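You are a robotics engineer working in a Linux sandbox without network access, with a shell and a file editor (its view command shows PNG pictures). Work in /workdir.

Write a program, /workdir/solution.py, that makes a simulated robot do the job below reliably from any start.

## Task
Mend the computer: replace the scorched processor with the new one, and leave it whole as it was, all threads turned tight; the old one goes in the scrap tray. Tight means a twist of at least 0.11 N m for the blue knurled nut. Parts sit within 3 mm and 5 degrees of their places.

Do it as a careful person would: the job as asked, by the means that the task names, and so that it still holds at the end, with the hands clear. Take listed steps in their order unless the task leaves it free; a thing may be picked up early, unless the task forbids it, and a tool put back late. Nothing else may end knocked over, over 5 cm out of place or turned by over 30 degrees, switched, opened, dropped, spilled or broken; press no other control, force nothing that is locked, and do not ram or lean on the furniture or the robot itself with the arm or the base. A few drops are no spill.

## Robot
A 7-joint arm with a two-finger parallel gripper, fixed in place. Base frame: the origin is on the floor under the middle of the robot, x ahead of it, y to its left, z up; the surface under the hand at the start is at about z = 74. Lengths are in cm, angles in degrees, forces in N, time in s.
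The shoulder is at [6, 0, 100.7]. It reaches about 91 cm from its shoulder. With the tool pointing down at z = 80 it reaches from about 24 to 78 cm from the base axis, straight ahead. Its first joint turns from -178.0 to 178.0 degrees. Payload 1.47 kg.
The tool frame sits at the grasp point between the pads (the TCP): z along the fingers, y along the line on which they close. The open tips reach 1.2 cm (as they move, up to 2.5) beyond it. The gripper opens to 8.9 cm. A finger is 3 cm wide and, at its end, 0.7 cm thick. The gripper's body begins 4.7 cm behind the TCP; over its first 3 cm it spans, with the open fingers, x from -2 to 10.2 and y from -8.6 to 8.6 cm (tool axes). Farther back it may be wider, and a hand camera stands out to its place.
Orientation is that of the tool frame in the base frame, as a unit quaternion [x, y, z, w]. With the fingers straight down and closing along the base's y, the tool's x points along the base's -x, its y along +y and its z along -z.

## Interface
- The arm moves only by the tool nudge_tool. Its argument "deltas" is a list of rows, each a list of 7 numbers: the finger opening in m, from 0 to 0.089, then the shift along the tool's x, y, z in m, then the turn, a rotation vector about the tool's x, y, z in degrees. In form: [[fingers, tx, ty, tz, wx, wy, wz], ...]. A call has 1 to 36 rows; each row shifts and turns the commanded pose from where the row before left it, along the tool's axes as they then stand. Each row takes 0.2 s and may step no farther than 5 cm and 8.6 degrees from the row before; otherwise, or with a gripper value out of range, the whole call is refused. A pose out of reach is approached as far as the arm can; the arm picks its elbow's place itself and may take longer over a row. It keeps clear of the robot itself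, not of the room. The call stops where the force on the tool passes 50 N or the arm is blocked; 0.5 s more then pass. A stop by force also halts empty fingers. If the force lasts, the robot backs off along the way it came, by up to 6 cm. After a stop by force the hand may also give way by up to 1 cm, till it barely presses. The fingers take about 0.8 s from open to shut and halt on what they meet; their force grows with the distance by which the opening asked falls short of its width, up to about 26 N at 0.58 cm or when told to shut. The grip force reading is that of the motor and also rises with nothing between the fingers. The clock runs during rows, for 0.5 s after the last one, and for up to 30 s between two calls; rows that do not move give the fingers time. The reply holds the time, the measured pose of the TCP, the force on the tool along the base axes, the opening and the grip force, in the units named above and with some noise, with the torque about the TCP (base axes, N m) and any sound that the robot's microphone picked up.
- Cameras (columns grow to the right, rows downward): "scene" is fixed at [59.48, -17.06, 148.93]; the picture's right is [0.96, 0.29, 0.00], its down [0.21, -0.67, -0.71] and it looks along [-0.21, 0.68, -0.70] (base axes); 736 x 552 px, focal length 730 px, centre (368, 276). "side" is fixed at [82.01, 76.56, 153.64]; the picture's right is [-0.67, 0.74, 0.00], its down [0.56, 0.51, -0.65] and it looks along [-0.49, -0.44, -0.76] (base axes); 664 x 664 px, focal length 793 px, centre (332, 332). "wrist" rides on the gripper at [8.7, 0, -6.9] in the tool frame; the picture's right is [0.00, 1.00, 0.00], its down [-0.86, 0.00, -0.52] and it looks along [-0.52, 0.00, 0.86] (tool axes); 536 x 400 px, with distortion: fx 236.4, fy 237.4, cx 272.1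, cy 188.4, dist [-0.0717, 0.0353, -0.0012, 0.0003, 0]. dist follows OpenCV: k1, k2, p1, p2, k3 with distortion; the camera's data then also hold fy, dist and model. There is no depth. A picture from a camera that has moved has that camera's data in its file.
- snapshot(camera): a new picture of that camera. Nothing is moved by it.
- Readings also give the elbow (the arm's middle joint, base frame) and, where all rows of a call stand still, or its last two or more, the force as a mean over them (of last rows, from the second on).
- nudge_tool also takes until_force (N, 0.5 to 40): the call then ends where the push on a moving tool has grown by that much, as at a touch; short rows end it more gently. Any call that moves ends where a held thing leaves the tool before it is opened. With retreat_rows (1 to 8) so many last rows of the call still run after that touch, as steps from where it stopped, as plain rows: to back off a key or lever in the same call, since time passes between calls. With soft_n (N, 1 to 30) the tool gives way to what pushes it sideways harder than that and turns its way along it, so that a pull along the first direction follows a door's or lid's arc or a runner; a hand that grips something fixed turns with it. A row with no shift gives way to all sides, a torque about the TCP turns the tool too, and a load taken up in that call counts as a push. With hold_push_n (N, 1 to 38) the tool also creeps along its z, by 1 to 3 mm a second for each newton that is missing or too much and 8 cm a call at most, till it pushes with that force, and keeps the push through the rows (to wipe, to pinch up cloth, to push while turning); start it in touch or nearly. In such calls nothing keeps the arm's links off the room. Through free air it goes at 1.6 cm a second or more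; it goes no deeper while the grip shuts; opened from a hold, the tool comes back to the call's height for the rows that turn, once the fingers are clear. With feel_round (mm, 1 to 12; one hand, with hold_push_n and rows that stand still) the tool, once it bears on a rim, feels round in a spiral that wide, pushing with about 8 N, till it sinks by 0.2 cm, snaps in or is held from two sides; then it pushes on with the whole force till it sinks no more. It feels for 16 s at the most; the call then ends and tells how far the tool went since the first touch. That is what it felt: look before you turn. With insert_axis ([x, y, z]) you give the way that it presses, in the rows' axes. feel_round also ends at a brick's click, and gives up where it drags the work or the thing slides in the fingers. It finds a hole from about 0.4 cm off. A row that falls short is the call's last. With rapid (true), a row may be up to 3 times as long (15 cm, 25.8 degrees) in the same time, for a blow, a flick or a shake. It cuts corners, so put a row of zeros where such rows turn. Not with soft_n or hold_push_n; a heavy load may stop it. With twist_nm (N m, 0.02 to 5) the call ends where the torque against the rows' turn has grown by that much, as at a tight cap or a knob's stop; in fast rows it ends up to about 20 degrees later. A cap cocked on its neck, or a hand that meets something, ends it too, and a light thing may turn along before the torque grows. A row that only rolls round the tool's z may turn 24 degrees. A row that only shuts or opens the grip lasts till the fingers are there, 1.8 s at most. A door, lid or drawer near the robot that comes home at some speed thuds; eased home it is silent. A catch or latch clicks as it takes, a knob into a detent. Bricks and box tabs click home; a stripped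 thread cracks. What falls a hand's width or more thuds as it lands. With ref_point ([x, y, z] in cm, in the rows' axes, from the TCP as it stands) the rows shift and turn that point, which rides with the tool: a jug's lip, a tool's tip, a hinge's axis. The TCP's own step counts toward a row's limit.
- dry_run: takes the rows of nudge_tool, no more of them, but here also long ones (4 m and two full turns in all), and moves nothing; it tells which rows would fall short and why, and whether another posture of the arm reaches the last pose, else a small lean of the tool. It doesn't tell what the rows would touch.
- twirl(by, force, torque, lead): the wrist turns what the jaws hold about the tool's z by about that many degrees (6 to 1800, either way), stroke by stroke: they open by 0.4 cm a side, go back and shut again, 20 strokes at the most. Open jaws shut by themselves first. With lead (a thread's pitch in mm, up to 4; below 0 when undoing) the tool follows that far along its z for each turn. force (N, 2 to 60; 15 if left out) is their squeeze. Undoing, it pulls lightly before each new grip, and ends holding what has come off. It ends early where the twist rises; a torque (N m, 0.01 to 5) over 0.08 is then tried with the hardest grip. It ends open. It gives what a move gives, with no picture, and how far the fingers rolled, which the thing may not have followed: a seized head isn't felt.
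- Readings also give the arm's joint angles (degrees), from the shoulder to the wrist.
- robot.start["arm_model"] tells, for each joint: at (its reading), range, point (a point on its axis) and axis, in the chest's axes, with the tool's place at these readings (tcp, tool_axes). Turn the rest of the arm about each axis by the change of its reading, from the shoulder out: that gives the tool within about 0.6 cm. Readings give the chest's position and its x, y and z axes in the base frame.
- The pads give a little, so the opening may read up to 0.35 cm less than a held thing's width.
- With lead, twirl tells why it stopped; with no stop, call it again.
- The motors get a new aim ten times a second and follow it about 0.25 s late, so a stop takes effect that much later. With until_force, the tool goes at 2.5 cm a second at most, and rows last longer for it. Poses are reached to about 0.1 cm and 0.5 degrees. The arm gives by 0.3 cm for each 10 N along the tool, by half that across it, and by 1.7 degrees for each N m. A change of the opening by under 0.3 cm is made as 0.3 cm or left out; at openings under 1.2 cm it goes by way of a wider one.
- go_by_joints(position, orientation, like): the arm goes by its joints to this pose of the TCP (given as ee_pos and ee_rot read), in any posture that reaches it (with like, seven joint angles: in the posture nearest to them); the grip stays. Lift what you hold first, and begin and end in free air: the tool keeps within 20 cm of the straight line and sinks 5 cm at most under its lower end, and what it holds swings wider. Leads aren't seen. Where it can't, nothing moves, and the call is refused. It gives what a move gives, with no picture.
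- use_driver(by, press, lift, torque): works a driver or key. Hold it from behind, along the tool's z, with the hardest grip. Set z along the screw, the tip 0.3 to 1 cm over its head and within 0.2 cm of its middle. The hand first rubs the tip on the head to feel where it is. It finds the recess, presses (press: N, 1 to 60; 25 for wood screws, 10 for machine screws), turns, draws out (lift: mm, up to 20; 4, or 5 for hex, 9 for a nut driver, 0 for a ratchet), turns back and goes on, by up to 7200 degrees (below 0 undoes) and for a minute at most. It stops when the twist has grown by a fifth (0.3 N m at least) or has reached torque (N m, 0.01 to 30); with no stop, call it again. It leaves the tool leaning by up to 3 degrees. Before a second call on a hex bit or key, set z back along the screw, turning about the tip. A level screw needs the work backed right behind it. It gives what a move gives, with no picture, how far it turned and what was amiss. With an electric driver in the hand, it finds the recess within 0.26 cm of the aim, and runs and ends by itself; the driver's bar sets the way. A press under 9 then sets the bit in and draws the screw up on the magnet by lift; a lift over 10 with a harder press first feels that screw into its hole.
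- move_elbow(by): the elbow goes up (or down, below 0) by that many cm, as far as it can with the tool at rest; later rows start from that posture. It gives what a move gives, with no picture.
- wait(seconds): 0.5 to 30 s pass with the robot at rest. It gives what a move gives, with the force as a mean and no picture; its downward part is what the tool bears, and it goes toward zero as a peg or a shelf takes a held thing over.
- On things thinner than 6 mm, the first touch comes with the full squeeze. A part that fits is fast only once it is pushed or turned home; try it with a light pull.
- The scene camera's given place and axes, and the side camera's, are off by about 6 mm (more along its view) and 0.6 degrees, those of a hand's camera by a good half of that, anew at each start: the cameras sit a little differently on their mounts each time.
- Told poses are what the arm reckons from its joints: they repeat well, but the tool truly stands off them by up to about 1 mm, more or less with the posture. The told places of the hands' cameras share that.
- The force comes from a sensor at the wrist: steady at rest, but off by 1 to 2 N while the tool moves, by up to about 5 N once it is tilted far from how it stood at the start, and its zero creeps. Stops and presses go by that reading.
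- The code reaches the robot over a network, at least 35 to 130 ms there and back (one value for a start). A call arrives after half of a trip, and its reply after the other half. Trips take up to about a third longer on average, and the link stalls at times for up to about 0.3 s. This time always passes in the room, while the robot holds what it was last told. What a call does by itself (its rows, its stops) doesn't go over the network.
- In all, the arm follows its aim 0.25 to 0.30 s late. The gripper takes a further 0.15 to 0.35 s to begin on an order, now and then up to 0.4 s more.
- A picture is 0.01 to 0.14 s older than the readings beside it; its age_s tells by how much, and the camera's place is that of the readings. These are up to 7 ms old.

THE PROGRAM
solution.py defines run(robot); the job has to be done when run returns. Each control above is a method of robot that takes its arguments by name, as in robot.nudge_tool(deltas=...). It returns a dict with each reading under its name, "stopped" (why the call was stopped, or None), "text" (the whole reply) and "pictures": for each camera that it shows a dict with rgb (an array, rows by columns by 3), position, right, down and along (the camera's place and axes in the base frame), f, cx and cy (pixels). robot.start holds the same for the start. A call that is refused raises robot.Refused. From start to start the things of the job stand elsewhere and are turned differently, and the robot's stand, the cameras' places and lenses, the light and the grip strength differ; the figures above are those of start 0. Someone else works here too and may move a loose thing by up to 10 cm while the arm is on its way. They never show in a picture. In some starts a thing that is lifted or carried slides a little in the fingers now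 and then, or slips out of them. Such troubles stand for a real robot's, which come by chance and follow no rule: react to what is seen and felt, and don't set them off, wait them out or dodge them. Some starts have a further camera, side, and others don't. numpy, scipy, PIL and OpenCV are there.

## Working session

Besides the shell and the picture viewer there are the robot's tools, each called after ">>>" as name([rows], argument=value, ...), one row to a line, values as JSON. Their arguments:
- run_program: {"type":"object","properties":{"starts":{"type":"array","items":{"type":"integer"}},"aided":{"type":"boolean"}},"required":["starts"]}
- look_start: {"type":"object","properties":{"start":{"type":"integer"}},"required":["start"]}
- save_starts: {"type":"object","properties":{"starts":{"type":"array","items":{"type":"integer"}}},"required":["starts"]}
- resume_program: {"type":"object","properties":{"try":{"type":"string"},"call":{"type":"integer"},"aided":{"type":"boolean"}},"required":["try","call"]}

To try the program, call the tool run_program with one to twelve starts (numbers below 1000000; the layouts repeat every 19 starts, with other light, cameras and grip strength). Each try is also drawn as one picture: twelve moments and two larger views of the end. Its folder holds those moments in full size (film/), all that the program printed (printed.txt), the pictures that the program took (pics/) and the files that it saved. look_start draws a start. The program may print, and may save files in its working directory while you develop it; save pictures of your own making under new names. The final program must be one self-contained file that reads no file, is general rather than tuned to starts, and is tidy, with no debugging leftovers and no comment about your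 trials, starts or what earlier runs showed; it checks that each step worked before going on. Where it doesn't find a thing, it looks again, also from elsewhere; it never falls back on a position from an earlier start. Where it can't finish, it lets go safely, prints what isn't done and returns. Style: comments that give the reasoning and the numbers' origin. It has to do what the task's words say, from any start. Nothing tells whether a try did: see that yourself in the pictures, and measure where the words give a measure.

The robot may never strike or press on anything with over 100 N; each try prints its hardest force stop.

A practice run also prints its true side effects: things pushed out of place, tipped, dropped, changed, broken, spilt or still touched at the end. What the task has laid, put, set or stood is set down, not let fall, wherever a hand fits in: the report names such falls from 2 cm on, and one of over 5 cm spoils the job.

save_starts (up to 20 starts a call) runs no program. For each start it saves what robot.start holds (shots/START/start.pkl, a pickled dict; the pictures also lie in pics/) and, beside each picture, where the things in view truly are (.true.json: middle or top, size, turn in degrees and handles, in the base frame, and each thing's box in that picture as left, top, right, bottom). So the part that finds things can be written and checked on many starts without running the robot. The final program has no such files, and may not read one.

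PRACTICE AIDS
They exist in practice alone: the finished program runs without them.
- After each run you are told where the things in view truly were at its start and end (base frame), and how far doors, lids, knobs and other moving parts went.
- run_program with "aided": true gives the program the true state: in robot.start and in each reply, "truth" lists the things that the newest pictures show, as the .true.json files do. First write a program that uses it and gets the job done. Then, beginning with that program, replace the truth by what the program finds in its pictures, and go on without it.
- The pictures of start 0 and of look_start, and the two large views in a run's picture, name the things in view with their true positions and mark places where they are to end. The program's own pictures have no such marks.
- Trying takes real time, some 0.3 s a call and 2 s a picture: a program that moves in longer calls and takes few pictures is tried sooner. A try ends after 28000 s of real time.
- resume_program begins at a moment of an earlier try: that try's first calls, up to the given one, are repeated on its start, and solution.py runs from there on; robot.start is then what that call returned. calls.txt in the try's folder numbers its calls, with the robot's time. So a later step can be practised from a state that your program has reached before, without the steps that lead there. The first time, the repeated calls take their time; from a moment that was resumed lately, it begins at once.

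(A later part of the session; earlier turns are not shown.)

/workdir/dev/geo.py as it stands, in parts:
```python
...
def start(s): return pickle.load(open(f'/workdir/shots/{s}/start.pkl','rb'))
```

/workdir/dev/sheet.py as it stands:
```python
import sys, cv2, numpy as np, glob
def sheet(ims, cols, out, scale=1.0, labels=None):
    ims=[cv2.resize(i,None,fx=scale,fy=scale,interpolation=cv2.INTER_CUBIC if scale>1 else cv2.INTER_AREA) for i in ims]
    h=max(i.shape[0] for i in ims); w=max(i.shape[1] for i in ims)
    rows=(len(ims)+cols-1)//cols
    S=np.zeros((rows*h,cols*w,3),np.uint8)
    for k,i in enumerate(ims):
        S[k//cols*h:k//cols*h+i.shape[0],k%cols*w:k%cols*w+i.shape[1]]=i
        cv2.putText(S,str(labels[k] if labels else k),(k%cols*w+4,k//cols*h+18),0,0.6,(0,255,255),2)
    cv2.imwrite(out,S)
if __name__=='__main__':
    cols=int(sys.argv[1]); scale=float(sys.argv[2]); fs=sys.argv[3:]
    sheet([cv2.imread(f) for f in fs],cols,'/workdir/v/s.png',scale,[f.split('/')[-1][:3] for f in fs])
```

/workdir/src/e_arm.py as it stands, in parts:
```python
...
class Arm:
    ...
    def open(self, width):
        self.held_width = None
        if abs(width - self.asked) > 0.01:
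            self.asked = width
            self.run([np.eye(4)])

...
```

```bash
cd /workdir && cat src/g_job.py
```

```text
# ---------------------------------------------------------------- the job

TABLE = 74.0  # as told; it is felt more exactly before any work
MAT = Shape([box(-50, 50, -50, 50, -0.1, 0, 'mat')])
PITCH = 0.08  # of the studs' thread; a nut sits on six turns of it
STROKE = 240  # what the last joint turns at a time, 55 degrees short of each stop
GAP = 1.0  # by which the open fingers are wider than a part


class Job:
    def __init__(self, robot):
        self.robot, self.arm, self.room = robot, Arm(robot), None
        self.cameras = {name: told_camera(picture) for name, picture in robot.start['pictures'].items()}
        self.mount = inverse(self.arm.pose) @ self.cameras.pop('wrist')
        self.case, self.tray = Thing('case', CASE, 0.0, 0.5), Thing('scrap tray', TRAY, 0.3, 0.3)
        self.carrier = Thing('carrier', CARRIER, 0.1, 0.4)
        self.nuts, self.fan, self.block = [nut(0), nut(1)], fan(), block()
        self.old, self.new = chip('scorched processor', SCORCHED), chip('new processor', CHIP)
        self.parts = [*self.nuts, self.fan, self.block, self.old, self.new]
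        self.held = None

    # ------------------------------------------------------------ seeing

    def picture(self, camera='wrist'):
        """The hand camera's pose is taken from the tool's, which its own told place strays from by up to 1 mm."""
        if camera != 'wrist':
            return View(self.robot.snapshot(camera=camera)['pictures'][camera], self.cameras[camera])
        self.arm.rest()
        tool = self.arm.pose
        if self.held:
            self.held.pose = tool @ inverse(self.held.grasp)
        return View(self.robot.snapshot(camera=camera)['pictures'][camera], tool @ self.mount, tool, self.arm.width)

    def known(self, *but):
        return [(thing.shape, thing.pose) for thing in [self.case, self.tray, self.carrier, *self.parts]
                if thing.pose is not None and thing not in but]

    def evidence(self, thing, views):
        others = self.known(thing) + [(MAT, pose(self.case.pose[:3, 3]))]
        return [Evidence(view, thing.shape, others) for view in views]

    def shift_thing(self, thing, T):
        """Note a thing's new pose; what lies in or on it has gone along."""
        if thing.pose is not None and thing not in self.parts:
            for part in self.parts:
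                if part.pose is not None and part is not self.held and thing.covers(part.pose):
                    part.pose = T @ inverse(thing.pose) @ part.pose
        thing.pose = T

    def look(self, thing, views, spread=(0.3, 0.3, 0.02, 0.3, 0.3, 3)):
        """Bring a thing's pose up to date. Tells whether it was seen about where it should be."""
        fit = Fit(self.evidence(thing, views), thing.pose, freedom(thing.pose, spread))
        if thing.shows_in(fit):
            self.shift_thing(thing, fit.pose)
        return thing.shows_in(fit)

    def above(self, point, z, heading):
        """A pose for looking down on a point, drawn in toward the shoulder if that is out of reach."""
        inward = unit((self.arm.shoulder - point) * (1, 1, 0))
        poses = pose(np.r_[point[:2], z] + np.outer([0, -3, -6, *range(2, 30, 2)], inward), hanging(heading))
        return poses[np.argmax(self.arm.reaches(poses))]

    @property
    def headings(self):
        """Camera to the left of the case, behind it, and to its right. In front it would be at the last joint's stop."""
        return yaw_of(self.case.pose) + np.array([180, 90, 0])

    def views_of(self, point, z):
        views = []
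        for heading in self.headings:
            self.go(self.above(point, z, heading))
            views.append(self.picture())
        return views

    def overview(self):
        """The whole mat from 28 cm up, which is above the leaflet."""
        if not self.held:
            self.arm.open(8.89)
        self.go(self.above(apply(self.case.pose, [(0, 0, 0)])[0], self.case.pose[2, 3] + 28, self.headings[1]))
        return self.picture()

    def places(self, centre, radius, spacing):
        offsets = grid(*[np.arange(-radius, radius + 0.1, spacing)] * 2)
        return np.c_[offsets[length(offsets) <= radius] + centre[:2], np.zeros(np.sum(length(offsets) <= radius))]

    # ------------------------------------------------------------ getting to know the bench

    def first_views(self):
        """Pictures in which the computer may show: the fixed cameras', then the hand's from all along the bench."""
        for camera in self.cameras:
            yield self.picture(camera)
        for bearing in self.arm.bearing(self.arm.pose) + np.array([0, -30, -60, 30, 60]):
            self.go(pose(apply(level(*self.arm.shoulder[:2], TABLE, bearing), [(48, 0, 34)])[0], hanging(bearing)))
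            yield self.picture()

    def spot_computer(self, view):
        places = self.places(self.arm.shoulder, 80, 1.5) + (TABLE + 2.5) * UP
        fit = hunt([Evidence(view, COMPUTER, [])], places, raised(TURNS, -2.5), (1, 1, 0.3, 0, 0, 4))[0]
        return fit.pose if fit.share > 0.6 and fit.outline > 0.5 else None

    def meet_computer(self):
        """Find the computer, and use it to true up the wrist camera."""
        for view in self.first_views():
            self.case.pose = self.spot_computer(view)
            if self.case.pose is None:
                continue
            views, seen_at = [], []
            for u, v, z, side in ((0, 0, 28, 1), (5, 0, 15, 2), (0, -4, 16, 1), (-6, 0, 15, 0)):
                self.go(self.above(apply(self.case.pose, [(u, v, 0)])[0], self.case.pose[2, 3] + z, self.headings[side]))
                views.append(self.picture())
                T = self.case.pose
                fit = Fit([Evidence(views[-1], COMPUTER, [])], T, freedom(T, (0.7, 0.7, 0.5, 0.7, 0.7, 1.5)))
                if fit.share < 0.55:
                    break
                seen_at.append(fit.pose)
                self.case.pose = level(*fit.pose[:3, 3], yaw_of(fit.pose))
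            else:
                self.case.pose = calibrate(views, COMPUTER, seen_at)[1]
                self.mount, self.case.pose = calibrate(views, COMPUTER, seen_at, self.feel_table())
                for view in views:
                    view.camera = view.tool @ self.mount
                return views
        raise Failed('the computer was not found')

    def feel_table(self):
        """The table's height as the arm reckons it, from a touch on a nut's top, 9.75 cm above it."""
        top = self.case.pose @ NUT_SEATS[0] @ pose((0, 0, 0.75 + fingertip(1.4)), hanging(180))
        self.arm.open(1.4)
        self.arm.follow([raised(top, 1.2)], 1.5)
        z = self.arm.feel_height(top[2, 3] - 1.2)
        self.arm.shift(3 * UP, 1.5)
        if z is None:
            raise Failed('the nut was not felt')
        return z - fingertip(1.4) - 9.9

    def survey_bench(self):
        views = self.meet_computer()
        for part in self.parts[:-1]:
            part.pose = self.case.pose @ part.seat
        scene = self.picture('scene')
        fit = Fit([Evidence(scene, COMPUTER, [])], self.case.pose, freedom(self.case.pose, (1, 1, 0.3, 0.3, 0.3, 1)))
        self.cameras['scene'] = scene.camera = self.case.pose @ inverse(fit.pose) @ scene.camera
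        for thing in (self.tray, self.carrier):
            self.spot(thing, views[:1]) or self.spot(thing, [scene])
        self.room = Room(self.case.pose, views + [scene], self.known())

    def spot(self, thing, views):
        """Look all over the bench for the case, the tray or the carrier."""
        places = self.places(self.case.pose[:3, 3], 40, 1.0) + (self.case.pose[2, 3] + 1) * UP
        fit = hunt(self.evidence(thing, views), places, raised(TURNS, -1), (0.7, 0.7, 0, 0, 0, 4), 3, 4)[0]
        if thing.shows_in(fit):
            self.shift_thing(thing, fit.pose)
        return thing.shows_in(fit)

    def find(self, thing):
        raise Failed(f'the {thing.name} was not found')

    # ------------------------------------------------------------ moving

    def go(self, goal):
        """Take the hand to a pose, clear of all that is known; with a part in it, low and more slowly."""
        if self.room is None:  # nothing is known yet, but the hand stays above all that is on the bench
            heading, s = attitude(self.arm.pose)[0], np.linspace(0, 1, 25)
            path = pose(self.arm.pose[:3, 3] + np.outer(s, (goal - self.arm.pose)[:3, 3]), hanging(heading + s * self.arm.turn_to(goal)[0]))
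        else:
            points = hand_points(round(self.arm.width, 1))
            if self.held:
                points = np.vstack([points, apply(inverse(self.held.grasp), self.held.points)])
            room = self.room.furnish(self.known(self.held))
            path = room.route(self.arm, goal, points, 1.1 if self.held else 1.5, self.held is not None)
        if not self.arm.follow(path, 1.3 if self.held else 2.5) or length((goal - self.arm.pose)[:3, 3]) > 0.7:
            raise Failed('the hand did not get to its place')

    def choose_grasp(self, part):
        """A tool pose in the part's frame from which the open hand is clear of all else."""
        room, width = self.room.furnish(self.known(part)), 2 * part.body[1]
        poses = part.pose @ part.usual
        free = self.arm.reaches(poses) & (room.clearance(apply(poses, hand_points(round(width + GAP, 1))), 0.15) > 0.03)
        if not free.any():
            raise Failed(f'the {part.name} cannot be gripped')
        turn = np.abs(wrap(attitude(poses)[0] - self.headings[0]))
        return part.usual[np.argmin(turn + 999 * ~free)], width

    def reach_for(self, part):
        """Bring the open fingers round a part, after a last look at it from just above."""
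        for _ in range(4):
            if part.pose is None:
                self.find(part)
            grasp, width = self.choose_grasp(part)
            self.arm.open(width + GAP)
            self.go(raised(part.pose @ grasp, 4.5))
            if self.look(part, [self.picture()]):
                T = part.pose @ grasp
                self.arm.settle(raised(T, 2 * part.body[2] + 0.3), 0.05)
                if self.arm.feel_to(T[2, 3], 0.25):
                    return grasp, width
                self.arm.shift(4 * UP, 1.0)
            self.find(part)
        raise Failed(f'the {part.name} could not be reached')

    def grip(self, part, grasp, width):
        """Shut the fingers; they push the part to the middle, but leave it as high and as far along as it was."""
        if not self.arm.shut_on(width):
            return False
        off = (inverse(part.pose @ grasp) @ self.arm.pose)[:3, 3]
        self.take(part, grasp @ pose(off * (1, 0, 1)))
        return True

    def take(self, part, grasp):
        self.held, part.grasp = part, grasp
        part.grasp_seen = self.see_grasp(self.picture(), grasp)

    def pick(self, part):
        for _ in range(3):
            grasp, width = self.reach_for(part)
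            # A part on the studs is drawn straight off them; 10 N is well below what would lift the case.
            seat = self.case.pose @ part.seat
            rise = seat[2, 3] + part.entry + 0.4 - part.pose[2, 3] if length((part.pose - seat)[:2, 3]) < 2 else 0.4
            if self.grip(part, grasp, width) and self.arm.shift(max(rise, 0.4) * UP, 0.5, until_force=10):
                return
            self.let_go(width)
        raise Failed(f'the {part.name} could not be lifted')

    def let_go(self, width):
        if self.held:
            self.held.pose, self.held = self.arm.pose @ inverse(self.held.grasp), None
        self.arm.open(width + GAP)
        self.arm.shift(4.5 * UP, 1.0)

    def see_grasp(self, view, grasp):
        part, T = self.held, view.tool @ inverse(grasp)
        fit = Fit(self.evidence(part, [view]), T, freedom(T, (0.15, 0.04, 0.3, 0.5, 2, 0.7), view.tool[:3, :3]))
        return inverse(fit.pose) @ view.tool if part.shows_in(fit) else grasp

    def check_grip(self, view):
        """See whether the part has slid or tipped between the pads.

        One picture at close range tells a change better than it tells the pose itself, so only the change is used.
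        """
        part = self.held
        seen = self.see_grasp(view, part.grasp_seen)
        change = seen @ inverse(part.grasp_seen)
        if length(change[:3, 3]) > 0.2 or tilt_of(change) > 2.5:
            part.grasp, part.grasp_seen = change @ part.grasp, seen
            part.pose = view.tool @ inverse(part.grasp)

    def free_spot(self, part, spots, floor):
        """The first of the spots where the part can lie level on the floor, with room for the open hand."""
        room, hand = self.room.furnish(self.known(part)), hand_points(round(self.arm.held_width + GAP, 1))
        yaw = yaw_of(self.arm.pose @ inverse(part.grasp))
        if part in self.nuts:
            yaw += self.headings[0] - attitude(self.arm.pose)[0]
        for margin in (0.9, 0.3):
            for turn in (0, 30, -30, 60, -60, 90, -90, 180):
                poses = pose(spots + (floor + part.body[2]) * UP, spin([0, 0, yaw + turn]))
                poses = poses[self.arm.reaches(poses @ part.grasp)]
                poses = poses[room.under(apply(poses, part.points), margin).max(1) < floor + 0.05]
                if floor == room.table:
                    poses = poses[room.on_mat(apply(poses, part.shape.corners)).all(1)]
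                for T in poses:
                    if room.clearance(apply(T @ part.grasp, hand), margin) > 0.03:
                        return T
        raise Failed(f'there is no room to put the {part.name} down')

    def set_down(self, part, T):
        """Lower the held part onto a level surface till it bears, and let go."""
        self.go(raised(T @ part.grasp, 1.3))
        self.check_grip(self.picture())
        tool = T @ part.grasp
        self.arm.follow([raised(tool, 0.6)], 0.5)
        self.arm.feel_to(tool[2, 3] - 0.6)
        self.let_go(self.arm.held_width)
        part.pose = T
        if not self.look(part, [self.picture()]):
            self.find(part)

    def nearest_spots(self, point, radius):
        spots = self.places(point, radius, 1.0)
        return spots[np.argsort(length((spots - point)[:, :2]))]

    def park(self, part):
        spots = self.nearest_spots(apply(self.case.pose, [(*part.spot, 0)])[0], 16)
        self.set_down(part, self.free_spot(part, spots, self.room.table))

    def insert(self, part):
        """Bring the held part down onto its studs or into its socket, and let go.

        The play is half a millimetre, so a miss is tried again, after a new look and a little to each side.
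        """
        for aside in np.array([(0, 0), (0, 0), (1, 0), (-1, 0), (0, 1), (0, -1), (2, 0), (-2, 0)]) * 0.06:
            hover = raised(self.case.pose @ part.seat @ part.grasp, part.entry + 1.2)
            self.go(hover) if length((hover - self.arm.pose)[:3, 3]) > 2 else self.arm.follow([hover], 0.8)
            view = self.picture()
            self.check_grip(view)
            if not self.look(self.case, [view], (0.2, 0.2, 0, 0, 0, 1)):
                self.find(self.case)
                continue
            T = self.case.pose @ level(*aside, 0) @ part.seat @ part.grasp
            self.arm.settle(raised(T, part.entry + 0.3), 0.025)
            if self.arm.feel_to(T[2, 3] + part.inside):
                if part.inside > 1:
                    self.arm.feel_to(T[2, 3] + 0.4, 0.3)
                self.arm.feel_to(T[2, 3] - 0.3)
                return
            self.arm.shift(0.8 * UP, 0.5)
        raise Failed(f'the {part.name} did not go in')

    def seated(self, part):
        """Whether a part was last seen on its seat, within half of what is allowed."""
        if part.pose is None:
            return False
        off = inverse(self.case.pose @ part.seat) @ part.pose
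        return length(off[:3, 3]) < 0.2 and tilt_of(off) < 3 and (part in self.nuts or abs(yaw_of(off)) < 3)

    # ------------------------------------------------------------ threads

    def swing_to(self, roll, place):
        """With open fingers, turn the last joint to an angle and bring the hand to a place."""
        self.arm.spin_by(roll - self.arm.roll)
        self.arm.follow([pose(place, hanging(attitude(self.arm.pose)[0]))], 1)

    def unscrew(self, nut):
        """Turn a nut off its stud; it ends in the hand. From the fifth turn on, a light pull tells whether it is free."""
        grasp, width = self.reach_for(nut)
        place = (nut.pose @ grasp)[:3, 3]
        for stroke in range(15):
            self.swing_to(STROKE / 2, place + min(stroke, 9) * STROKE / 360 * PITCH * UP)
            if not self.arm.shut_on(width):
                break
            self.arm.spin_by(-STROKE)
            if stroke >= 7 and self.arm.feel_to(self.arm.z + 0.5, 0.1):
                self.arm.shift(0.4 * UP, 0.4)
                self.take(nut, nut.usual[0])
                return
            self.arm.open(width + GAP)
        self.let_go(width)
        raise Failed('a nut did not come off')

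    def screw_down(self, nut):
        """Turn a nut that sits on the start of its thread until it is tight."""
        width, seat = 2 * nut.body[1], self.case.pose @ nut.seat @ nut.usual[0]
        self.held = None
        self.arm.open(width + GAP)
        for stroke in range(16):
            self.swing_to(-STROKE / 2, seat[:3, 3] + max(0.5 - stroke * STROKE / 360 * PITCH, 0) * UP)
            if not self.arm.shut_on(width):
                break
            self.arm.shift(-0.05 * UP, 1)
            free = self.arm.spin_by(STROKE, 24, twist_nm=0.12) if stroke < 7 else self.arm.spin_by(STROKE, 7, twist_nm=0.16)
            self.arm.rest()
            self.arm.open(width + GAP)
            if not free:
                break
        self.let_go(width)
        nut.pose = self.case.pose @ nut.seat
        return self.look(nut, [self.picture()])

    # ------------------------------------------------------------ the steps

    def take_off(self, part):
        self.unscrew(part) if part in self.nuts else self.pick(part)
        self.park(part)

    def scrap(self, part):
        self.pick(part)
        self.set_down(part, self.free_spot(part, self.nearest_spots(self.tray.pose[:3, 3], 4), self.room.table + 0.4))

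    def put_on(self, part):
        self.pick(part)
        self.insert(part)
        if part in self.nuts:
            self.screw_down(part)
        else:
            self.let_go(self.arm.held_width)
            part.pose = self.case.pose @ part.seat
            self.look(part, [self.picture()])

    def meet_new(self):
        top = raised(self.carrier.pose, 2.08)
        self.arm.open(8.89)
        self.go(self.above(top[:3, 3], top[2, 3] + 9, self.headings[0]))
        evidence = self.evidence(self.new, [self.picture()])
        fit = max((Fit(evidence, T, freedom(T, (0.5, 0.5, 0, 0, 0, 4))) for T in top @ TURNS[::9]), key=lambda fit: fit.score)
        self.new.pose = fit.pose

    def mend(self):
        self.survey_bench()
        self.meet_new()
        for part in (*self.nuts, self.fan, self.block):
            self.take_off(part)
        self.scrap(self.old)
        for part in (self.new, self.block, self.fan, *self.nuts):
            self.put_on(part)
        self.overview()


def run(robot):
    job = Job(robot)
    job.mend()
```

```bash
cd /workdir && cat build.sh dev/hooks.py dev/lg.sh dev/ed.py dev/vt.py; ls dev; ls -d 0* runs 2>/dev/null | head -50; ls tries 2>/dev/null | tail
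```

```text
#!/bin/bash
# build.sh            -> the clean program;  build.sh dev [extra.py] -> with logging hooks
cd /workdir; cat src/*.py > solution.py
[ "$1" = dev ] && cat dev/hooks.py >> solution.py
[ -n "$2" ] && cat dev/$2 >> solution.py
python3 -m py_compile solution.py && rm -rf __pycache__


# ================= development hooks (not part of the program)
import pickle as _pk, time as _tm, traceback as _tb
_LOG=open('log.txt','w'); _SH=[]; _ST={}
def _log(*a): print(*a,file=_LOG); _LOG.flush()
def _f(x,n=2): return np.round(np.asarray(x,float),n).tolist()
_NAMES={id(NUT):('nut',['blue knurled nut']),id(FAN):('fan',['processor fan']),id(BLOCK):('block',['finned cooling block']),id(CHIP):('chip',['new processor']),id(SCORCHED):('old',['scorched processor']),
 id(CASE):('case',['open computer case']),id(COMPUTER):('comp',['open computer case']),id(TRAY):('tray',['scrap tray']),id(CARRIER):('carrier',['processor carrier'])}
def _err(shape,T):
    c=[t for t in _ST.get('truth') or [] if t['name'] in _NAMES[id(shape)][1] and 'centre' in t]
    if not c: return ''
    t=min(c,key=lambda t:length(np.array(t['centre'])-T[:3,3])); d=T[:3,3]-t['centre']
    return f"err {_f(d if shape in (NUT,FAN,BLOCK,CHIP,SCORCHED) else d[:2])} yaw {wrap(yaw_of(T)-t['yaw']):.1f} ttilt {t['tilt']}"
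def _short(t): return '' if not t else t.replace('stopped in row','@').replace('the force on the tool changed by as much as was asked','touch')[:90]
class _R:
    def __init__(s,r): s.r=r; s.start=r.start; s.Refused=r.Refused; s.n=0; s.t=r.start['time_s']
    def nudge_tool(s,**k):
        r=s.r.nudge_tool(**k); s.n+=1; s.t=r['time_s']; s.last=r
        o={a:b for a,b in k.items() if a!='deltas'}
        if o or r['stopped'] or _ST.get('verbose'): _log(f"   #{s.n} t{s.t:.0f} rows {len(k['deltas'])} {o} p{r['ee_pos']} F{r['ft_force']} T{r['wrist_torque'][2]} w{r['grip_width']} g{r['grasp_force']} j7 {r['joint angles'][6]}",_short(r['stopped']))
        return r
    def snapshot(s,camera):
        r=s.r.snapshot(camera=camera); s.n+=1; t=r.get('truth'); _ST['truth']=t['things'] if isinstance(t,dict) else t
        j=_ST['job']; _SH.append(dict(tag=_ST.get('tag',''),cam=camera,pic=r['pictures'][camera],p=j.arm.pose[:3,3],R=j.arm.pose[:3,:3],w=j.arm.width,truth=_ST['truth'],camera=j.arm.pose@j.mount if camera=='wrist' else j.cameras[camera],
            known={k:x.pose for k,x in enumerate([j.case,j.tray,j.carrier,*j.parts])},held=j.parts.index(j.held)+3 if j.held else None))
        return r
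    def __getattr__(s,a): s.n+=1; return getattr(s.r,a)
_fit0=Fit.__init__
def _fit1(s,ev,T,steps):
    _fit0(s,ev,T,steps); sh=ev[0].shape; d=inverse(T)@s.pose
    if not _ST.get('hunt'): _log(f"  fit[{len(_SH)-1}] {_NAMES[id(sh)][0]} c{s.colour:.2f} o{s.outline:.2f} s{s.share:.2f} moved {_f(d[:3,3])} {_f(spin_of(d[:3,:3]),1)}",_err(sh,s.pose))
Fit.__init__=_fit1
_hunt0=hunt
def hunt(ev,*a,**k):
    _ST['hunt']=1; t=_tm.time(); R=_hunt0(ev,*a,**k); _ST['hunt']=0
    for s in R[:3]: _log(f"  hunt[{len(_SH)-1}] {_NAMES[id(ev[0].shape)][0]} c{s.colour:.2f} o{s.outline:.2f} s{s.share:.2f} at {_f(s.pose[:3,3],1)} tilt {tilt_of(s.pose):.0f}",_err(ev[0].shape,s.pose),'%.1fs'%(_tm.time()-t))
    return R
def _wrap(name):
    f=getattr(Job,name)
    def g(s,*a,**k):
        _ST['tag']=name; _log(f"{name} {a[0].name if a and hasattr(a[0],'name') else ''} #{s.robot.n} t{s.robot.t:.0f}")
        try: return f(s,*a,**k)
        except (Failed,Dropped) as e:
            if not getattr(e,'seen',0): e.seen=1; _log(f"!! {type(e).__name__} in {name}: {e} #{s.robot.n} p{_f(s.arm.pose[:3,3],1)}"); print(f"{type(e).__name__} in {name} {a[0].name if a and hasattr(a[0],'name') else ''}: {e}")
            raise
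    setattr(Job,name,g)
for _n in 'survey_bench feel_table find pick set_down insert unscrew screw_down overview meet_new'.split():
    if hasattr(Job,_n): _wrap(_n)
_set0=Arm.settle
def _set1(s,T,w):
    n=s.robot.n; _set0(s,T,w); _log(f"  settle {s.robot.n-n} calls left {_f((T-s.pose)[:3,3])} {_f(spin_of(s.pose[:3,:3].T@T[:3,:3]),1)} target {_f(T[:3,3])}")
Arm.settle=_set1
_job0=Job.__init__
def _job1(s,r): _ST['job']=s; _job0(s,r)
Job.__init__=_job1
_run0=run
def run(robot):
    r=_R(robot)
    try: _run0(r)
    except Exception: _log(_tb.format_exc()); print(_tb.format_exc()[-200:])
    finally:
        _log('fix',_f(_ST['job'].mount[:3,3]),'table',_ST['job'].room and _ST['job'].room.table); print('calls',r.n,'time',r.t); _pk.dump(_SH,open('shots.pkl','wb'))
#!/bin/bash
# lg.sh RUN START_PATTERN N  : condensed log
sed -n "/$2/,\$p" /workdir/runs/$1/log.txt | sed -E "s/\{'until_force': ([0-9.]+)\}/uf\1/; s/\{'twist_nm': ([0-9.]+)\}/tw\1/; s/, /,/g; s/ ttilt 0//; s/ t[0-9]+ rows/ r/; s/^ +/ /" | cut -c1-${4:-140} | head -${3:-60}
import re
class Ed:
    def __init__(s,name): s.p='/workdir/'+(name if '/' in name else [f for f in __import__('glob').glob('src/*.py',root_dir='/workdir') if f[4]==name][0]); s.t=open(s.p).read()
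    def sub(s,a,b,n=1):
        assert s.t.count(a)>=1,('missing',a[:70]); assert n==0 or s.t.count(a)==n,('count',s.t.count(a),a[:70]); s.t=s.t.replace(a,b); return s
    def span(s,name):
        m=re.search(r'^( *)(@property\n *)?(def|class) '+name+r'\b.*\n',s.t,re.M); assert m,('no def',name); ind=len(m.group(1))
        e=re.search(r'\n+(?= {0,%d}\S)'%ind,s.t[m.end():]); return m.start(),(m.end()+e.start()+1 if e else len(s.t))
    def defn(s,name,new):
        a,b=s.span(name); s.t=s.t[:a]+new.lstrip('\n')+s.t[b:] if new else s.t[:a]+s.t[b:].lstrip('\n'); return s
    def after(s,name,new):
        a,b=s.span(name); s.t=s.t[:b]+new+s.t[b:]; return s
    def save(s): open(s.p,'w').write(s.t)
import sys,pickle,glob,cv2,numpy as np
sys.path.insert(0,'/workdir/dev')
from sheet import sheet
for f in sorted(glob.glob('/workdir/src/[a-d]_*.py')): exec(compile(open(f).read(),f,'exec'))
def shots(run): return pickle.load(open(f'/workdir/runs/{run}/shots.pkl','rb'))
def mk(s,fix=np.eye(4)):
    T=pose(s['p'],s['R'])
    if 'camera' in s: return View(s['pic'],s['camera'],*((T,s['w']) if s['cam']=='wrist' else ()))
    return View(s['pic'],told_camera(s['pic'])@fix,T,s['w']) if s['cam']=='wrist' else View(s['pic'],told_camera(s['pic']))
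six=lambda T:np.r_[T[:3,3],spin_of(T[:3,:3])].round(2)
np.set_printoptions(suppress=True,linewidth=200)
def tru(s,name): return [t for t in s['truth'] if t['name']==name]
def overlay(v,items,scale=3,crop=None,gamma=0.7,others=()):
    im=cv2.resize(np.uint8(255*(v.image[...,::-1]/255.).clip(0,1)**gamma),None,fx=scale,fy=scale,interpolation=cv2.INTER_CUBIC)
    allp=[]
    for k,(sh,T) in enumerate(items):
        idx=v.edges(sh,T,[x for j,x in enumerate(items) if j!=k]+list(others))
        if not len(idx): continue
        px,_=v.trace(sh,T,idx); px=(px+0.5)*scale-0.5
        if crop is not None and k==crop[0]: allp=px.reshape(-1,2)
        for p in px: cv2.line(im,tuple((p[0]*16).astype(int).tolist()),tuple((p[3]*16).astype(int).tolist()),[(0,255,255),(255,0,255),(0,255,0),(0,128,255)][k%4],1,cv2.LINE_AA,4)
    if crop is not None:
        c=(v.project(items[crop[0]][1][:3,3])*scale).astype(int); h=crop[1]
        im=np.pad(im,((h,h),(h,h),(0,0))); c=np.clip(c,0,np.array(im.shape[1::-1])-2*h); im=im[c[1]:c[1]+2*h,c[0]:c[0]+2*h].copy()
    return im
def stack(C,n=5):
    return [(CHIP,C@CHIP_SEAT),(BLOCK,C@level(0,0,4.72)),(FAN,C@level(0,0,7.32)),(NUT,C@level(-4.6,0,9.0)),(NUT,C@level(4.6,0,9.0))][:n]
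calib.py
cs.py
dims.pkl
dims.py
e1.py
e10.py
e11.py
e12.py
e2.py
e3.py
e4.py
e5.py
e6.py
e7.py
e8.py
e9.py
ed.py
fix0.pkl
geo.py
head4.py
hooks.py
lg.sh
lib0.py
multi.py
ov.py
sheet.py
show.py
t1.py
t2.py
t3.py
t4.py
t5.py
t6.py
t7.py
t8.py
vt.py
runs
```

```bash
cd /workdir && ls runs runs/017* | head -70; cat dev/sheet.py; cat shots/0/*/*.true.json 2>/dev/null | head -c 3000; ls shots/0 shots/0/*
```

```text
runs:
002_start0
003_start0
004_start0
005_start0
006_start0
007_start0
008_start1
008_start10
008_start12
008_start13
008_start16
008_start17
008_start2
008_start5
008_start6
008_start7
008_start8
008_start9
009_start0
010_start0
010_start1
010_start2
010_start3
010_start4
010_start5
011_start4
012_start4
013_start4
014_start4
015_start4
016_start0
016_start7
017_start0
017_start10
017_start13
017_start7

runs/017_start0:
calls.txt
film
film.png
log.txt
pics
printed.txt
shots.pkl
solution.py

runs/017_start10:
calls.txt
film
film.png
log.txt
pics
printed.txt
shots.pkl
solution.py

runs/017_start13:
calls.txt
film
film.png
log.txt
pics
printed.txt
shots.pkl
solution.py

runs/017_start7:
calls.txt
import sys, cv2, numpy as np, glob
def sheet(ims, cols, out, scale=1.0, labels=None):
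    ims=[cv2.resize(i,None,fx=scale,fy=scale,interpolation=cv2.INTER_CUBIC if scale>1 else cv2.INTER_AREA) for i in ims]
    h=max(i.shape[0] for i in ims); w=max(i.shape[1] for i in ims)
    rows=(len(ims)+cols-1)//cols
    S=np.zeros((rows*h,cols*w,3),np.uint8)
    for k,i in enumerate(ims):
        S[k//cols*h:k//cols*h+i.shape[0],k%cols*w:k%cols*w+i.shape[1]]=i
        cv2.putText(S,str(labels[k] if labels else k),(k%cols*w+4,k//cols*h+18),0,0.6,(0,255,255),2)
    cv2.imwrite(out,S)
if __name__=='__main__':
    cols=int(sys.argv[1]); scale=float(sys.argv[2]); fs=sys.argv[3:]
    sheet([cv2.imread(f) for f in fs],cols,'/workdir/v/s.png',scale,[f.split('/')[-1][:3] for f in fs])
{"time_s": 0.0, "things": [{"name": "new processor", "centre": [29.5, 57.1, 76.1], "size": [4.0, 4.0, 0.6], "yaw": -33.0, "tilt": 0, "foot_top_z": [75.8, 76.3], "box": [306, 235, 344, 261]}, {"name": "finned cooling block", "centre": [40.7, 40.7, 78.7], "size": [11.0, 5.0, 3.4], "yaw": -45.0, "tilt": 0, "foot_top_z": [77.0, 80.4], "box": [337, 311, 391, 373]}, {"name": "processor fan", "centre": [40.7, 40.7, 81.3], "size": [11.0, 5.0, 1.8], "yaw": -45.0, "tilt": 0, "foot_top_z": [80.4, 82.2], "box": [336, 289, 392, 350]}, {"name": "blue knurled nut", "centre": [37.4, 43.9, 83.0], "size": [2.6, 2.6, 1.5], "yaw": -45.0, "tilt": 0, "foot_top_z": [82.3, 83.8], "box": [336, 275, 357, 294]}, {"name": "blue knurled nut", "centre": [43.9, 37.4, 83.0], "size": [2.6, 2.6, 1.5], "yaw": -45.0, "tilt": 0, "foot_top_z": [82.3, 83.8], "box": [370, 322, 392, 344]}, {"name": "scrap tray", "top": [61.8, 30.0, 74.4], "size": [11.4, 8.4], "yaw": -45.0}, {"name": "processor carrier", "centre": [29.5, 57.1, 74.9], "size": [8.5, 8.5, 1.8], "yaw": -33.0, "tilt": 0, "foot_top_z": [74.0, 75.8], "box": [286, 229, 365, 284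]}]}{"time_s": 0.0, "things": [{"name": "new processor", "centre": [29.5, 57.1, 76.1], "size": [4.0, 4.0, 0.6], "yaw": -33.0, "tilt": 0, "foot_top_z": [75.8, 76.3], "box": [482, 408, 528, 443]}, {"name": "finned cooling block", "centre": [40.7, 40.7, 78.7], "size": [11.0, 5.0, 3.4], "yaw": -45.0, "tilt": 0, "foot_top_z": [77.0, 80.4], "box": [290, 368, 384, 419]}, {"name": "processor fan", "centre": [40.7, 40.7, 81.3], "size": [11.0, 5.0, 1.8], "yaw": -45.0, "tilt": 0, "foot_top_z": [80.4, 82.2], "box": [288, 356, 386, 401]}, {"name": "blue knurled nut", "centre": [37.4, 43.9, 83.0], "size": [2.6, 2.6, 1.5], "yaw": -45.0, "tilt": 0, "foot_top_z": [82.3, 83.8], "box": [366, 355, 390, 378]}, {"name": "blue knurled nut", "centre": [43.9, 37.4, 83.0], "size": [2.6, 2.6, 1.5], "yaw": -45.0, "tilt": 0, "foot_top_z": [82.3, 83.8], "box": [284, 358, 308, 381]}, {"name": "scrap tray", "top": [61.8, 30.0, 74.4], "size": [11.4, 8.4], "yaw": -45.0}, {"name": "processor carrier", "centre": [29.5, 57.1, 74.9], "size": [8.5, 8.5, 1.8], "yaw": -33.0, "tilt": 0, "foot_top_z": [74.0, 75.8], "box": [457, 397, 551, 472]}]}{"time_s": 0.0, "things": [{"name": "new processor", "centre": [29.5, 57.1, 76.1], "size": [4.0, 4.0, 0.6], "yaw": -33.0, "tilt": 0, "foot_top_z": [75.8, 76.3], "box": [310, 208, 337, 228]}, {"name": "finned cooling block", "centre": [40.7, 40.7, 78.7], "size": [11.0, 5.0, 3.4], "yaw": -45.0, "tilt": 0, "foot_top_z": [77.0, 80.4], "box": [230, 245, 269, 277]}, {"name": "processor fan", "centre": [40.7, 40.7, 81.3], "size": [11.0, 5.0, 1.8], "yaw": -45.0, "tilt": 0, "foot_top_z": [80.4, 82.2], "box": [226, 260, 268, 288]}, {"name": "blue knurled nut", "centre": [37.4, 43.9, 83.0], "size": [2.6, 2.6, 1.5], "yaw": -45.0, "tilt": 0, "foot_top_z": [82.3, 83.8], "box": [254, 266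, 267, 278]}, {"name": "blue knurled nut", "centre": [43.9, 37.4, 83.0], "size": [2.6, shots/0/start.pkl

shots/0:
pics
start.pkl

shots/0/pics:
000_scene.json
000_scene.png
000_scene.true.json
000_side.json
000_side.png
000_side.true.json
000_wrist.json
000_wrist.png
000_wrist.true.json
```

View /workdir/start0/pics/000_scene.png

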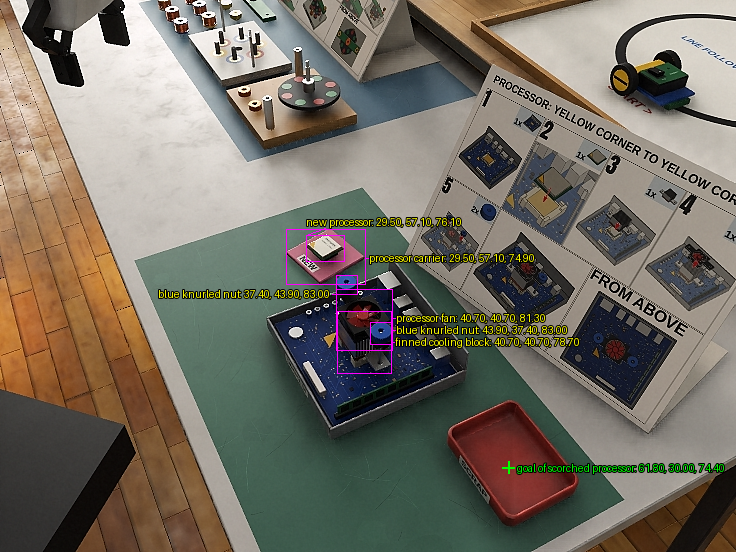

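```bash
cd /workdir && grep -l twirl runs/*/solution.py; for r in 011 012 013 014 015; do echo "== $r"; head -c 1500 runs/${r}_start4/printed.txt; done
```

```text
runs/004_start0/solution.py
runs/009_start0/solution.py
== 011
end t254 [0.06, -0.01, 88.91] h135.2 F [-0.3, 0.6, -0.1] w 6.23 
== 012
     [([0.0, 0.03, 76.8], -45.0, 0)]
at t259 [-0.06, 0.04, 79.04] h135.1 F [0.2, 0.2, -0.5] w 4.76 
grip t260 [-0.06, -0.01, 79.05] h135.2 F [-0.2, 0.4, -0.4] w 4.0 
up t261 [-0.05, -0.01, 79.06] h135.2 F [0.1, 1.8, -3.6] w 4.0 
up t262 [-0.05, -0.02, 79.07] h135.2 F [0.7, 0.8, -5.9] w 4.0 
up t264 [-0.06, -0.03, 79.08] h135.1 F [0.9, 0.8, -8.6] w 4.0 
     [([-0.07, -0.04, 76.8], -45.0, 0)]
up t265 [-0.08, -0.1, 79.08] h134.9 F [1.2, -0.9, -11.7] w 4.0 
up t266 [-0.08, -0.06, 79.12] h135.0 F [0.6, 0.3, -14.3] w 4.0 
up t267 [-0.09, -0.04, 79.27] h135.0 F [0.8, 0.1, -14.0] w 4.0 
     [([-0.07, -0.04, 77.0], -45.0, 0)]
up t269 [-0.08, -0.01, 79.28] h135.1 F [0.2, 0.1, -14.7] w 4.0 
up t270 [-0.15, -0.05, 79.44] h135.0 F [0.1, 0.5, -14.6] w 4.0 
up t271 [-0.14, -0.03, 79.47] h135.1 F [-0.1, 0.2, -14.8] w 4.0 
     [([-0.07, -0.04, 77.2], -45.0, 0)]
up t273 [-0.07, 0.07, 80.22] h135.1 F [-0.1, 0.6, 0.2] w 2.96 stopped in row 3: the held thing left the tool; the commanded pose is now the measured one
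[([-0.07, -0.04, 78.6], 0)]
out t273 [-0.06, 0.09, 80.19] h135.1 F [-0.2, 0.2, 0.4] w 2.96 stopped in row 1: the held thing left the tool; the commanded pose is now the measured one
     [([0.14, 0.59, 77.0], -44.0, 1)]
touch t275 [-0.06, 0.11, 80.18] h135.1 F [-0.2, -0.2, 0.2] w 2.96 stopped in row 4: the force on the tool changed by as much as was asked; the commanded pose now lies on the row's line, as far along as the tool got
     [([0.14, 0.59, 77.1], -44.0, 0)]
feel t292 [0.0== 013
at t258 [-0.01, 0.05, 79.32] h135.0 F [0.0, 0.3, -0.3] w 4.76 
[0.83, 0.05, 76.63]
grip t260 [0.0, 0.04, 79.33] h135.0 F [0.0, 0.1, -0.1] w 4.0 
up t261 [-0.02, 0.02, 79.43] h135.0 F [-0.1, 0.2, -0.9] w 4.0 
up t262 [-0.04, 0.01, 79.64] h135.0 F [-0.2, 0.4, -0.8] w 4.0 
up t263 [-0.03, 0.01, 79.7] h135.0 F [-0.2, 0.2, -1.0] w 4.0 
up t264 [-0.04, 0.01, 79.88] h135.0 F [0.1, 0.4, -0.9] w 4.0 
     [([0.0, 0.03, 77.3], -45.0, 0)]
    empty [([-0.07, 0.1, 81.8], -45.0, 0)]
out t269 [0.02, 0.01, 80.07] h135.0 F [0.2, 0.4, -0.7] w 4.0 
     [([0.0, 0.03, 77.5], -45.0, 0)]
touch t272 [0.01, 0.04, 79.48] h135.0 F [-0.2, -0.2, -0.6] w 4.0 stopped in row 11: the force on the tool changed by as much as was asked; the commanded pose now lies on the row's line, as far along as the tool got
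feel t289 [-0.05, -0.05, 79.28] h135.5 F [1.8, 0.7, 8.6] w 4.0  the tool went since the first touch: [-0.11, -0.01, -0.03]
     [([-0.07, -0.04, 76.8], -44.0, 0)]
up t290 [-0.06, -0.08, 79.29] h134.8 F [1.9, 2.2, 3.5] w 4.0 
up t291 [-0.07, -0.08, 79.3] h134.8 F [2.1, 3.7, -0.6] w 4.0 
out t292 [-0.18, -0.08, 80.08] h135.0 F [0.1, -0.0, -1.0] w 4.0 
     [([-0.14, -0.11, 77.6], -45.0, 1)]
touch t295 [-0.17, -0.07, 79.6] h135.0 F [0.1, -0.0, 0.3] w 4.0 stopped in row 10: the force on the tool changed by as much as was asked; the commanded pose now lies on the row's line, as far along as the tool got
feel t310 [0.02, 0.01, 79.33] h133.1 F [0.4, -0.3, 0.1] w 4.0 stopped in row 5: it sank and bears again, == 014
[[-1,0,3],[0,0,3],[7,-4,-4],[-6,0,4],[6,3,-5]]
[[-8,-1,2],[6,-2,0],[3,-1,2],[-4,-6,2],[8,4,-3]]
[[-13,1,-3],[6,3,1],[-6,4,0],[7,-9,-1],[-4,2,-1]]
[[5,-3,3],[-7,8,3],[1,-4,-7],[4,-1,5],[-5,3,-4]]
[[0,3,-2],[3,-4,-1],[1,8,2],[-9,-8,-4],[1,7,10]]
[[3,-3,0],[0,6,0],[0,-4,0],[-1,-1,-1],[-1,0,-1]]
[[3,-3,-3],[0,12,0],[0,-2,1],[-2,-2,1],[0,-3,1]]
[[-2,-3,1],[2,7,0],[6,-4,1],[-8,6,3],[5,-4,-11]]
[160.0, -200.0] [43.4, 11.8, 6.3, 123.2, -1.8, 45.1, 15.8]
-4:-0.20 -8:-0.15 -12:-0.14 -16:-0.12 -20:-0.09 -24:-0.06 -28:-0.04 -32:-0.03 -36:-0.03 -40:-0.02 -44:-0.02 -48:-0.02
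     [([-4.6, -0.04, 83.1], 3.0, 0), ([4.6, -0.04, 83.0], -45.0, 0)]
-68:0.02
     [([-4.6, -0.04, 83.1], 23.0, 0), ([4.6, -0.04, 83.0], -45.0, 0)]
-64:-0.02 -60:-0.02 -56:-0.01 -52:0.01 -48:-0.02 -44:-0.01 -40:-0.02 -36:0.00 -32:0.00 -28:0.00 -24:0.01 -20:0.03 -16:0.05 -12:0.10 -8:0.13 -4:0.17 -0:0.19 4:0.17 7:0.29 11:0.24 15:0.21 20:0.21 24:0.13 28:0.09 32:0.10 36:0.25 39:0.36 44:0.21 48:0.23 52:0.19 56:0.11 60:0.07 64:0.18 68:0.29 71:0.27 76:0.22
     [([-4.6, -0.04, 83.0], -45.0, 0), ([4.6, -0.04, 83.0], -45.0, 0)]
== 015
0.5 [10, 1, 1, 5, 5, 7]
0.75 [3, 3, 6, 7, 4, 0]
0.5 [9, 6, 7, 10, 5, 6]
0.75 [6, 6, 8, 6, 7, 6]
0.5 [8, 2, 3, 7, 3, 3]
0.75 [6, 4, 7, 6, 7, 2]
0.5 [3, 0, 0, 1, 1, 2]
0.75 [3, 2, 0, 0, 0, 0]
0.5 [8, 7, 3, 0, 2, 2]
0.75 [7, 4, 2, 5, 7, 3]
set t468 [14.06, -13.93, 76.78] h134.9 F [0.1, 0.2, -0.1] w 4.0 stopped in row 7: the force on the tool changed by as much as was asked; the commanded pose now lies on the row's line, as far along as the tool got
```

```bash
cd /workdir && dev/lg.sh 017_start0 "screw_down" 45 150; tail -5 runs/017_start0/calls.txt; cd dev; python3 -c "
import pickle
s=pickle.load(open('/workdir/shots/0/start.pkl','rb'))
print(s.keys()); m=s['arm_model']
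for k in m: print(k,m[k])
"
```

```text
screw_down blue nut #343 t533
 #349 r 10 tw0.12 p[37.45,43.83,85.44] F[0.9,0.1,0.4] T0.04 w2.58 g25.6 j7 110.9 
 #356 r 10 tw0.12 p[37.44,43.83,85.34] F[-0.1,-0.1,0.1] T0.02 w2.55 g24.8 j7 119.7 
 #363 r 10 tw0.12 p[37.44,43.8,85.38] F[-0.3,-2.9,0.5] T0.02 w2.55 g25.3 j7 120.3 
 #370 r 10 tw0.12 p[37.41,43.86,85.26] F[0.6,0.7,-0.2] T-0.01 w2.55 g25.0 j7 118.8 
 #377 r 10 tw0.12 p[37.44,43.8,85.27] F[3.1,-0.7,0.3] T0.03 w2.55 g25.0 j7 120.9 
 #384 r 10 tw0.12 p[37.45,43.84,85.16] F[1.0,-2.7,0.1] T-0.01 w2.55 g25.2 j7 120.2 
 #391 r 10 tw0.12 p[37.44,43.88,85.12] F[0.4,-0.4,-0.1] T0.01 w2.55 g25.2 j7 120.2 
 #398 r 35 tw0.16 p[37.42,43.8,85.14] F[1.0,-1.8,1.3] T0.01 w2.51 g24.9 j7 120.2 
 #405 r 35 tw0.16 p[37.43,43.82,85.06] F[0.5,-0.8,-0.4] T0.0 w2.51 g24.9 j7 120.0 
 #412 r 35 tw0.16 p[37.44,43.8,84.91] F[0.7,-0.7,0.2] T-0.01 w2.51 g25.5 j7 119.2 
 #419 r 35 tw0.16 p[37.41,43.88,84.97] F[-2.9,0.6,-0.3] T0.04 w2.51 g25.4 j7 120.1 
 #426 r 35 tw0.16 p[37.44,43.84,84.9] F[0.1,-0.4,-0.1] T0.0 w2.51 g25.1 j7 119.7 
 #433 r 35 tw0.16 p[37.42,43.79,84.92] F[-0.5,-3.7,0.1] T0.03 w2.51 g25.2 j7 120.3 
 #440 r 35 tw0.16 p[37.43,43.83,84.96] F[0.0,-0.9,-0.3] T0.03 w2.51 g25.2 j7 119.6 
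 #447 r 35 tw0.16 p[37.44,43.84,84.91] F[-2.6,-2.7,0.8] T0.03 w2.51 g25.5 j7 120.7 
 #454 r 35 tw0.16 p[37.55,43.8,84.86] F[0.7,-0.7,-0.2] T-0.01 w2.55 g25.3 j7 72.0 @ 30: the torque grew by the amount asked; the commanded pose is now
 fit[42] nut c0.82 o0.60 s0.57 moved [0.18,0.08,-0.0] [0.0,-0.0,0.0] err [0.22,-0.12,0.3] yaw -19.9
pick blue nut #459 t766
 fit[43] nut c0.87 o0.63 s0.83 moved [0.01,0.01,-0.0] [-0.0,0.0,0.1] err [-0.0,0.01,0.05] yaw 31.2
 settle 6 calls left [0.01,-0.06,0.04] [0.1,0.1,0.1] target [29.7,26.11,78.55]
 #469 r 8 uf2.5 p[29.71,26.08,76.69] F[0.6,-0.7,-0.1] T0.01 w3.57 g0.1 j7 -85.7 
 fit[44] nut c0.65 o0.50 s0.74 moved [0.02,0.0,-0.02] [-0.0,-0.6,-0.0] err [0.02,-0.01,-0.08] yaw 31.2 ttilt 1
 #473 r 1 uf10 p[29.71,26.06,77.13] F[0.2,-0.5,-0.8] T0.0 w2.58 g25.6 j7 -85.8 
insert blue nut #473 t784
 fit[45] nut c0.87 o0.57 s0.83 moved [0.05,-0.0,-0.06] [0.1,-0.3,0.0] err [0.05,-0.07,-0.13] yaw 31.3 ttilt 1
 fit[45] case c0.31 o0.78 s0.90 moved [-0.05,-0.06,0.0] [0.0,0.0,0.1] err [0.01,-0.01] yaw 0.2
 settle 3 calls left [-0.02,-0.02,-0.08] [0.1,-0.0,0.2] target [43.89,37.33,86.32]
 #480 r 12 uf2.5 p[43.87,37.34,86.41] F[0.4,-1.1,1.4] T0.01 w2.58 g25.5 j7 -89.8 @ 5: touch; the commanded pose now lies on the row's line,as far alon
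 fit[46] nut c0.88 o0.55 s0.83 moved [0.04,-0.0,-0.05] [0.1,-0.7,0.0] err [0.04,-0.07,-0.05] yaw 31.2 ttilt 1
 fit[46] case c0.32 o0.77 s0.97 moved [0.04,0.03,0.0] [0.0,0.0,-0.0] err [0.07,-0.01] yaw 0.1
 settle 13 calls left [-0.06,0.03,-0.05] [-0.1,-0.2,0.2] target [43.94,37.33,86.32]
 #498 r 12 uf2.5 p[43.97,37.34,86.33] F[0.3,-1.0,1.5] T0.0 w2.58 g25.2 j7 -90.4 @ 4: touch; the commanded pose now lies on the row's line,as far along
 fit[47] nut c0.83 o0.58 s0.78 moved [-0.02,-0.01,0.05] [0.1,-2.8,0.0] err [-0.01,-0.03,-0.04] yaw 32.0 ttilt 3
 fit[47] case c0.31 o0.79 s0.92 moved [-0.02,-0.02,0.0] [0.0,0.0,-0.0] err [0.04,-0.01] yaw 0.1
 settle 6 calls left [0.01,0.02,-0.08] [-0.2,-0.1,0.1] target [44.04,37.21,86.26]
 #509 r 12 uf2.5 p[44.02,37.19,86.35] F[0.9,-0.2,0.7] T0.0 w2.58 g25.5 j7 -92.8 @ 3: touch; the commanded pose now lies on the row's line,as far along
 fit[48] nut c0.83 o0.57 s0.83 moved [0.03,0.01,-0.03] [-0.0,-0.8,0.0] err [0.09,-0.06,-0.11] yaw 31.9 ttilt 1
 fit[48] case c0.33 o0.80 s0.94 moved [-0.0,0.02,0.0] [0.0,0.0,0.0] err [0.06,0.0] yaw 0.1
 settle 5 calls left [-0.01,-0.03,-0.08] [0.1,-0.0,-0.2] target [43.98,37.31,86.26]
 #519 r 12 uf2.5 p[43.99,37.33,86.35] F[0.6,-0.1,0.8] T0.01 w2.58 g25.0 j7 -92.7 @ 3: touch; the commanded pose now lies on the row's line,as far alon
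 fit[49] nut c0.91 o0.58 s0.83 moved [0.05,0.0,-0.04] [0.0,-0.9,0.0] err [0.01,-0.07,-0.05] yaw 32.1 ttilt 1
 fit[49] case c0.33 o0.80 s0.94 moved [0.01,-0.02,0.0] [0.0,0.0,-0.0] err [0.05,-0.01] yaw 0.1
 settle 4 calls left [-0.02,0.01,-0.07] [0.1,-0.1,-0.0] target [44.05,37.29,86.26]
 #528 r 12 uf2.5 p[44.06,37.29,86.35] F[0.7,-0.3,1.2] T0.02 w2.58 g26.0 j7 -92.8 @ 5: touch; the commanded pose now lies on the row's line,as far alon
562 869.2 s nudge_tool
563 870.1 s nudge_tool
564 870.9 s nudge_tool
565 872.0 s nudge_tool
566 873.1 s nudge_tool
dict_keys(['stopped', 'text', 'time_s', 'ee_pos', 'ee_rot', 'ft_force', 'wrist_torque', 'grip_width', 'grasp_force', 'joint angles', 'elbow', 'chest position', 'chest axes', 'pictures', 'arm_model'])
at [88.95, -2.29, 0.47, 99.79, -0.02, 82.53, -90.44]
range [[-175.0, 175.0], [-116.0, 118.0], [-175.0, 175.0], [-3.0, 181.0], [-175.0, 175.0], [-95.0, 178.0], [-175.0, 175.0]]
point [[6.0, 0.0, 0.0], [6.0, 0.0, 0.0], [5.98, -1.17, 29.28], [6.03, 4.07, 29.49], [6.39, 39.04, 32.7], [6.39, 39.04, 32.7], [6.47, 46.63, 23.0]]
axis [[0.0, 0.0, 1.0], [-0.9998, 0.0183, 0.0], [-0.0007, -0.04, 0.9992], [-1.0, 0.0102, -0.0003], [0.0101, 0.9914, -0.1305], [-1.0, 0.0101, -0.0007], [0.0007, -0.0006, -1.0]]
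slides [False, False, False, False, False, False, False]
tcp [6.48, 46.62, 8.02]
tool_axes [[-1.0, 0.0024, -0.0007], [0.0024, 1.0, -0.0006], [0.0007, -0.0006, -1.0]]
```

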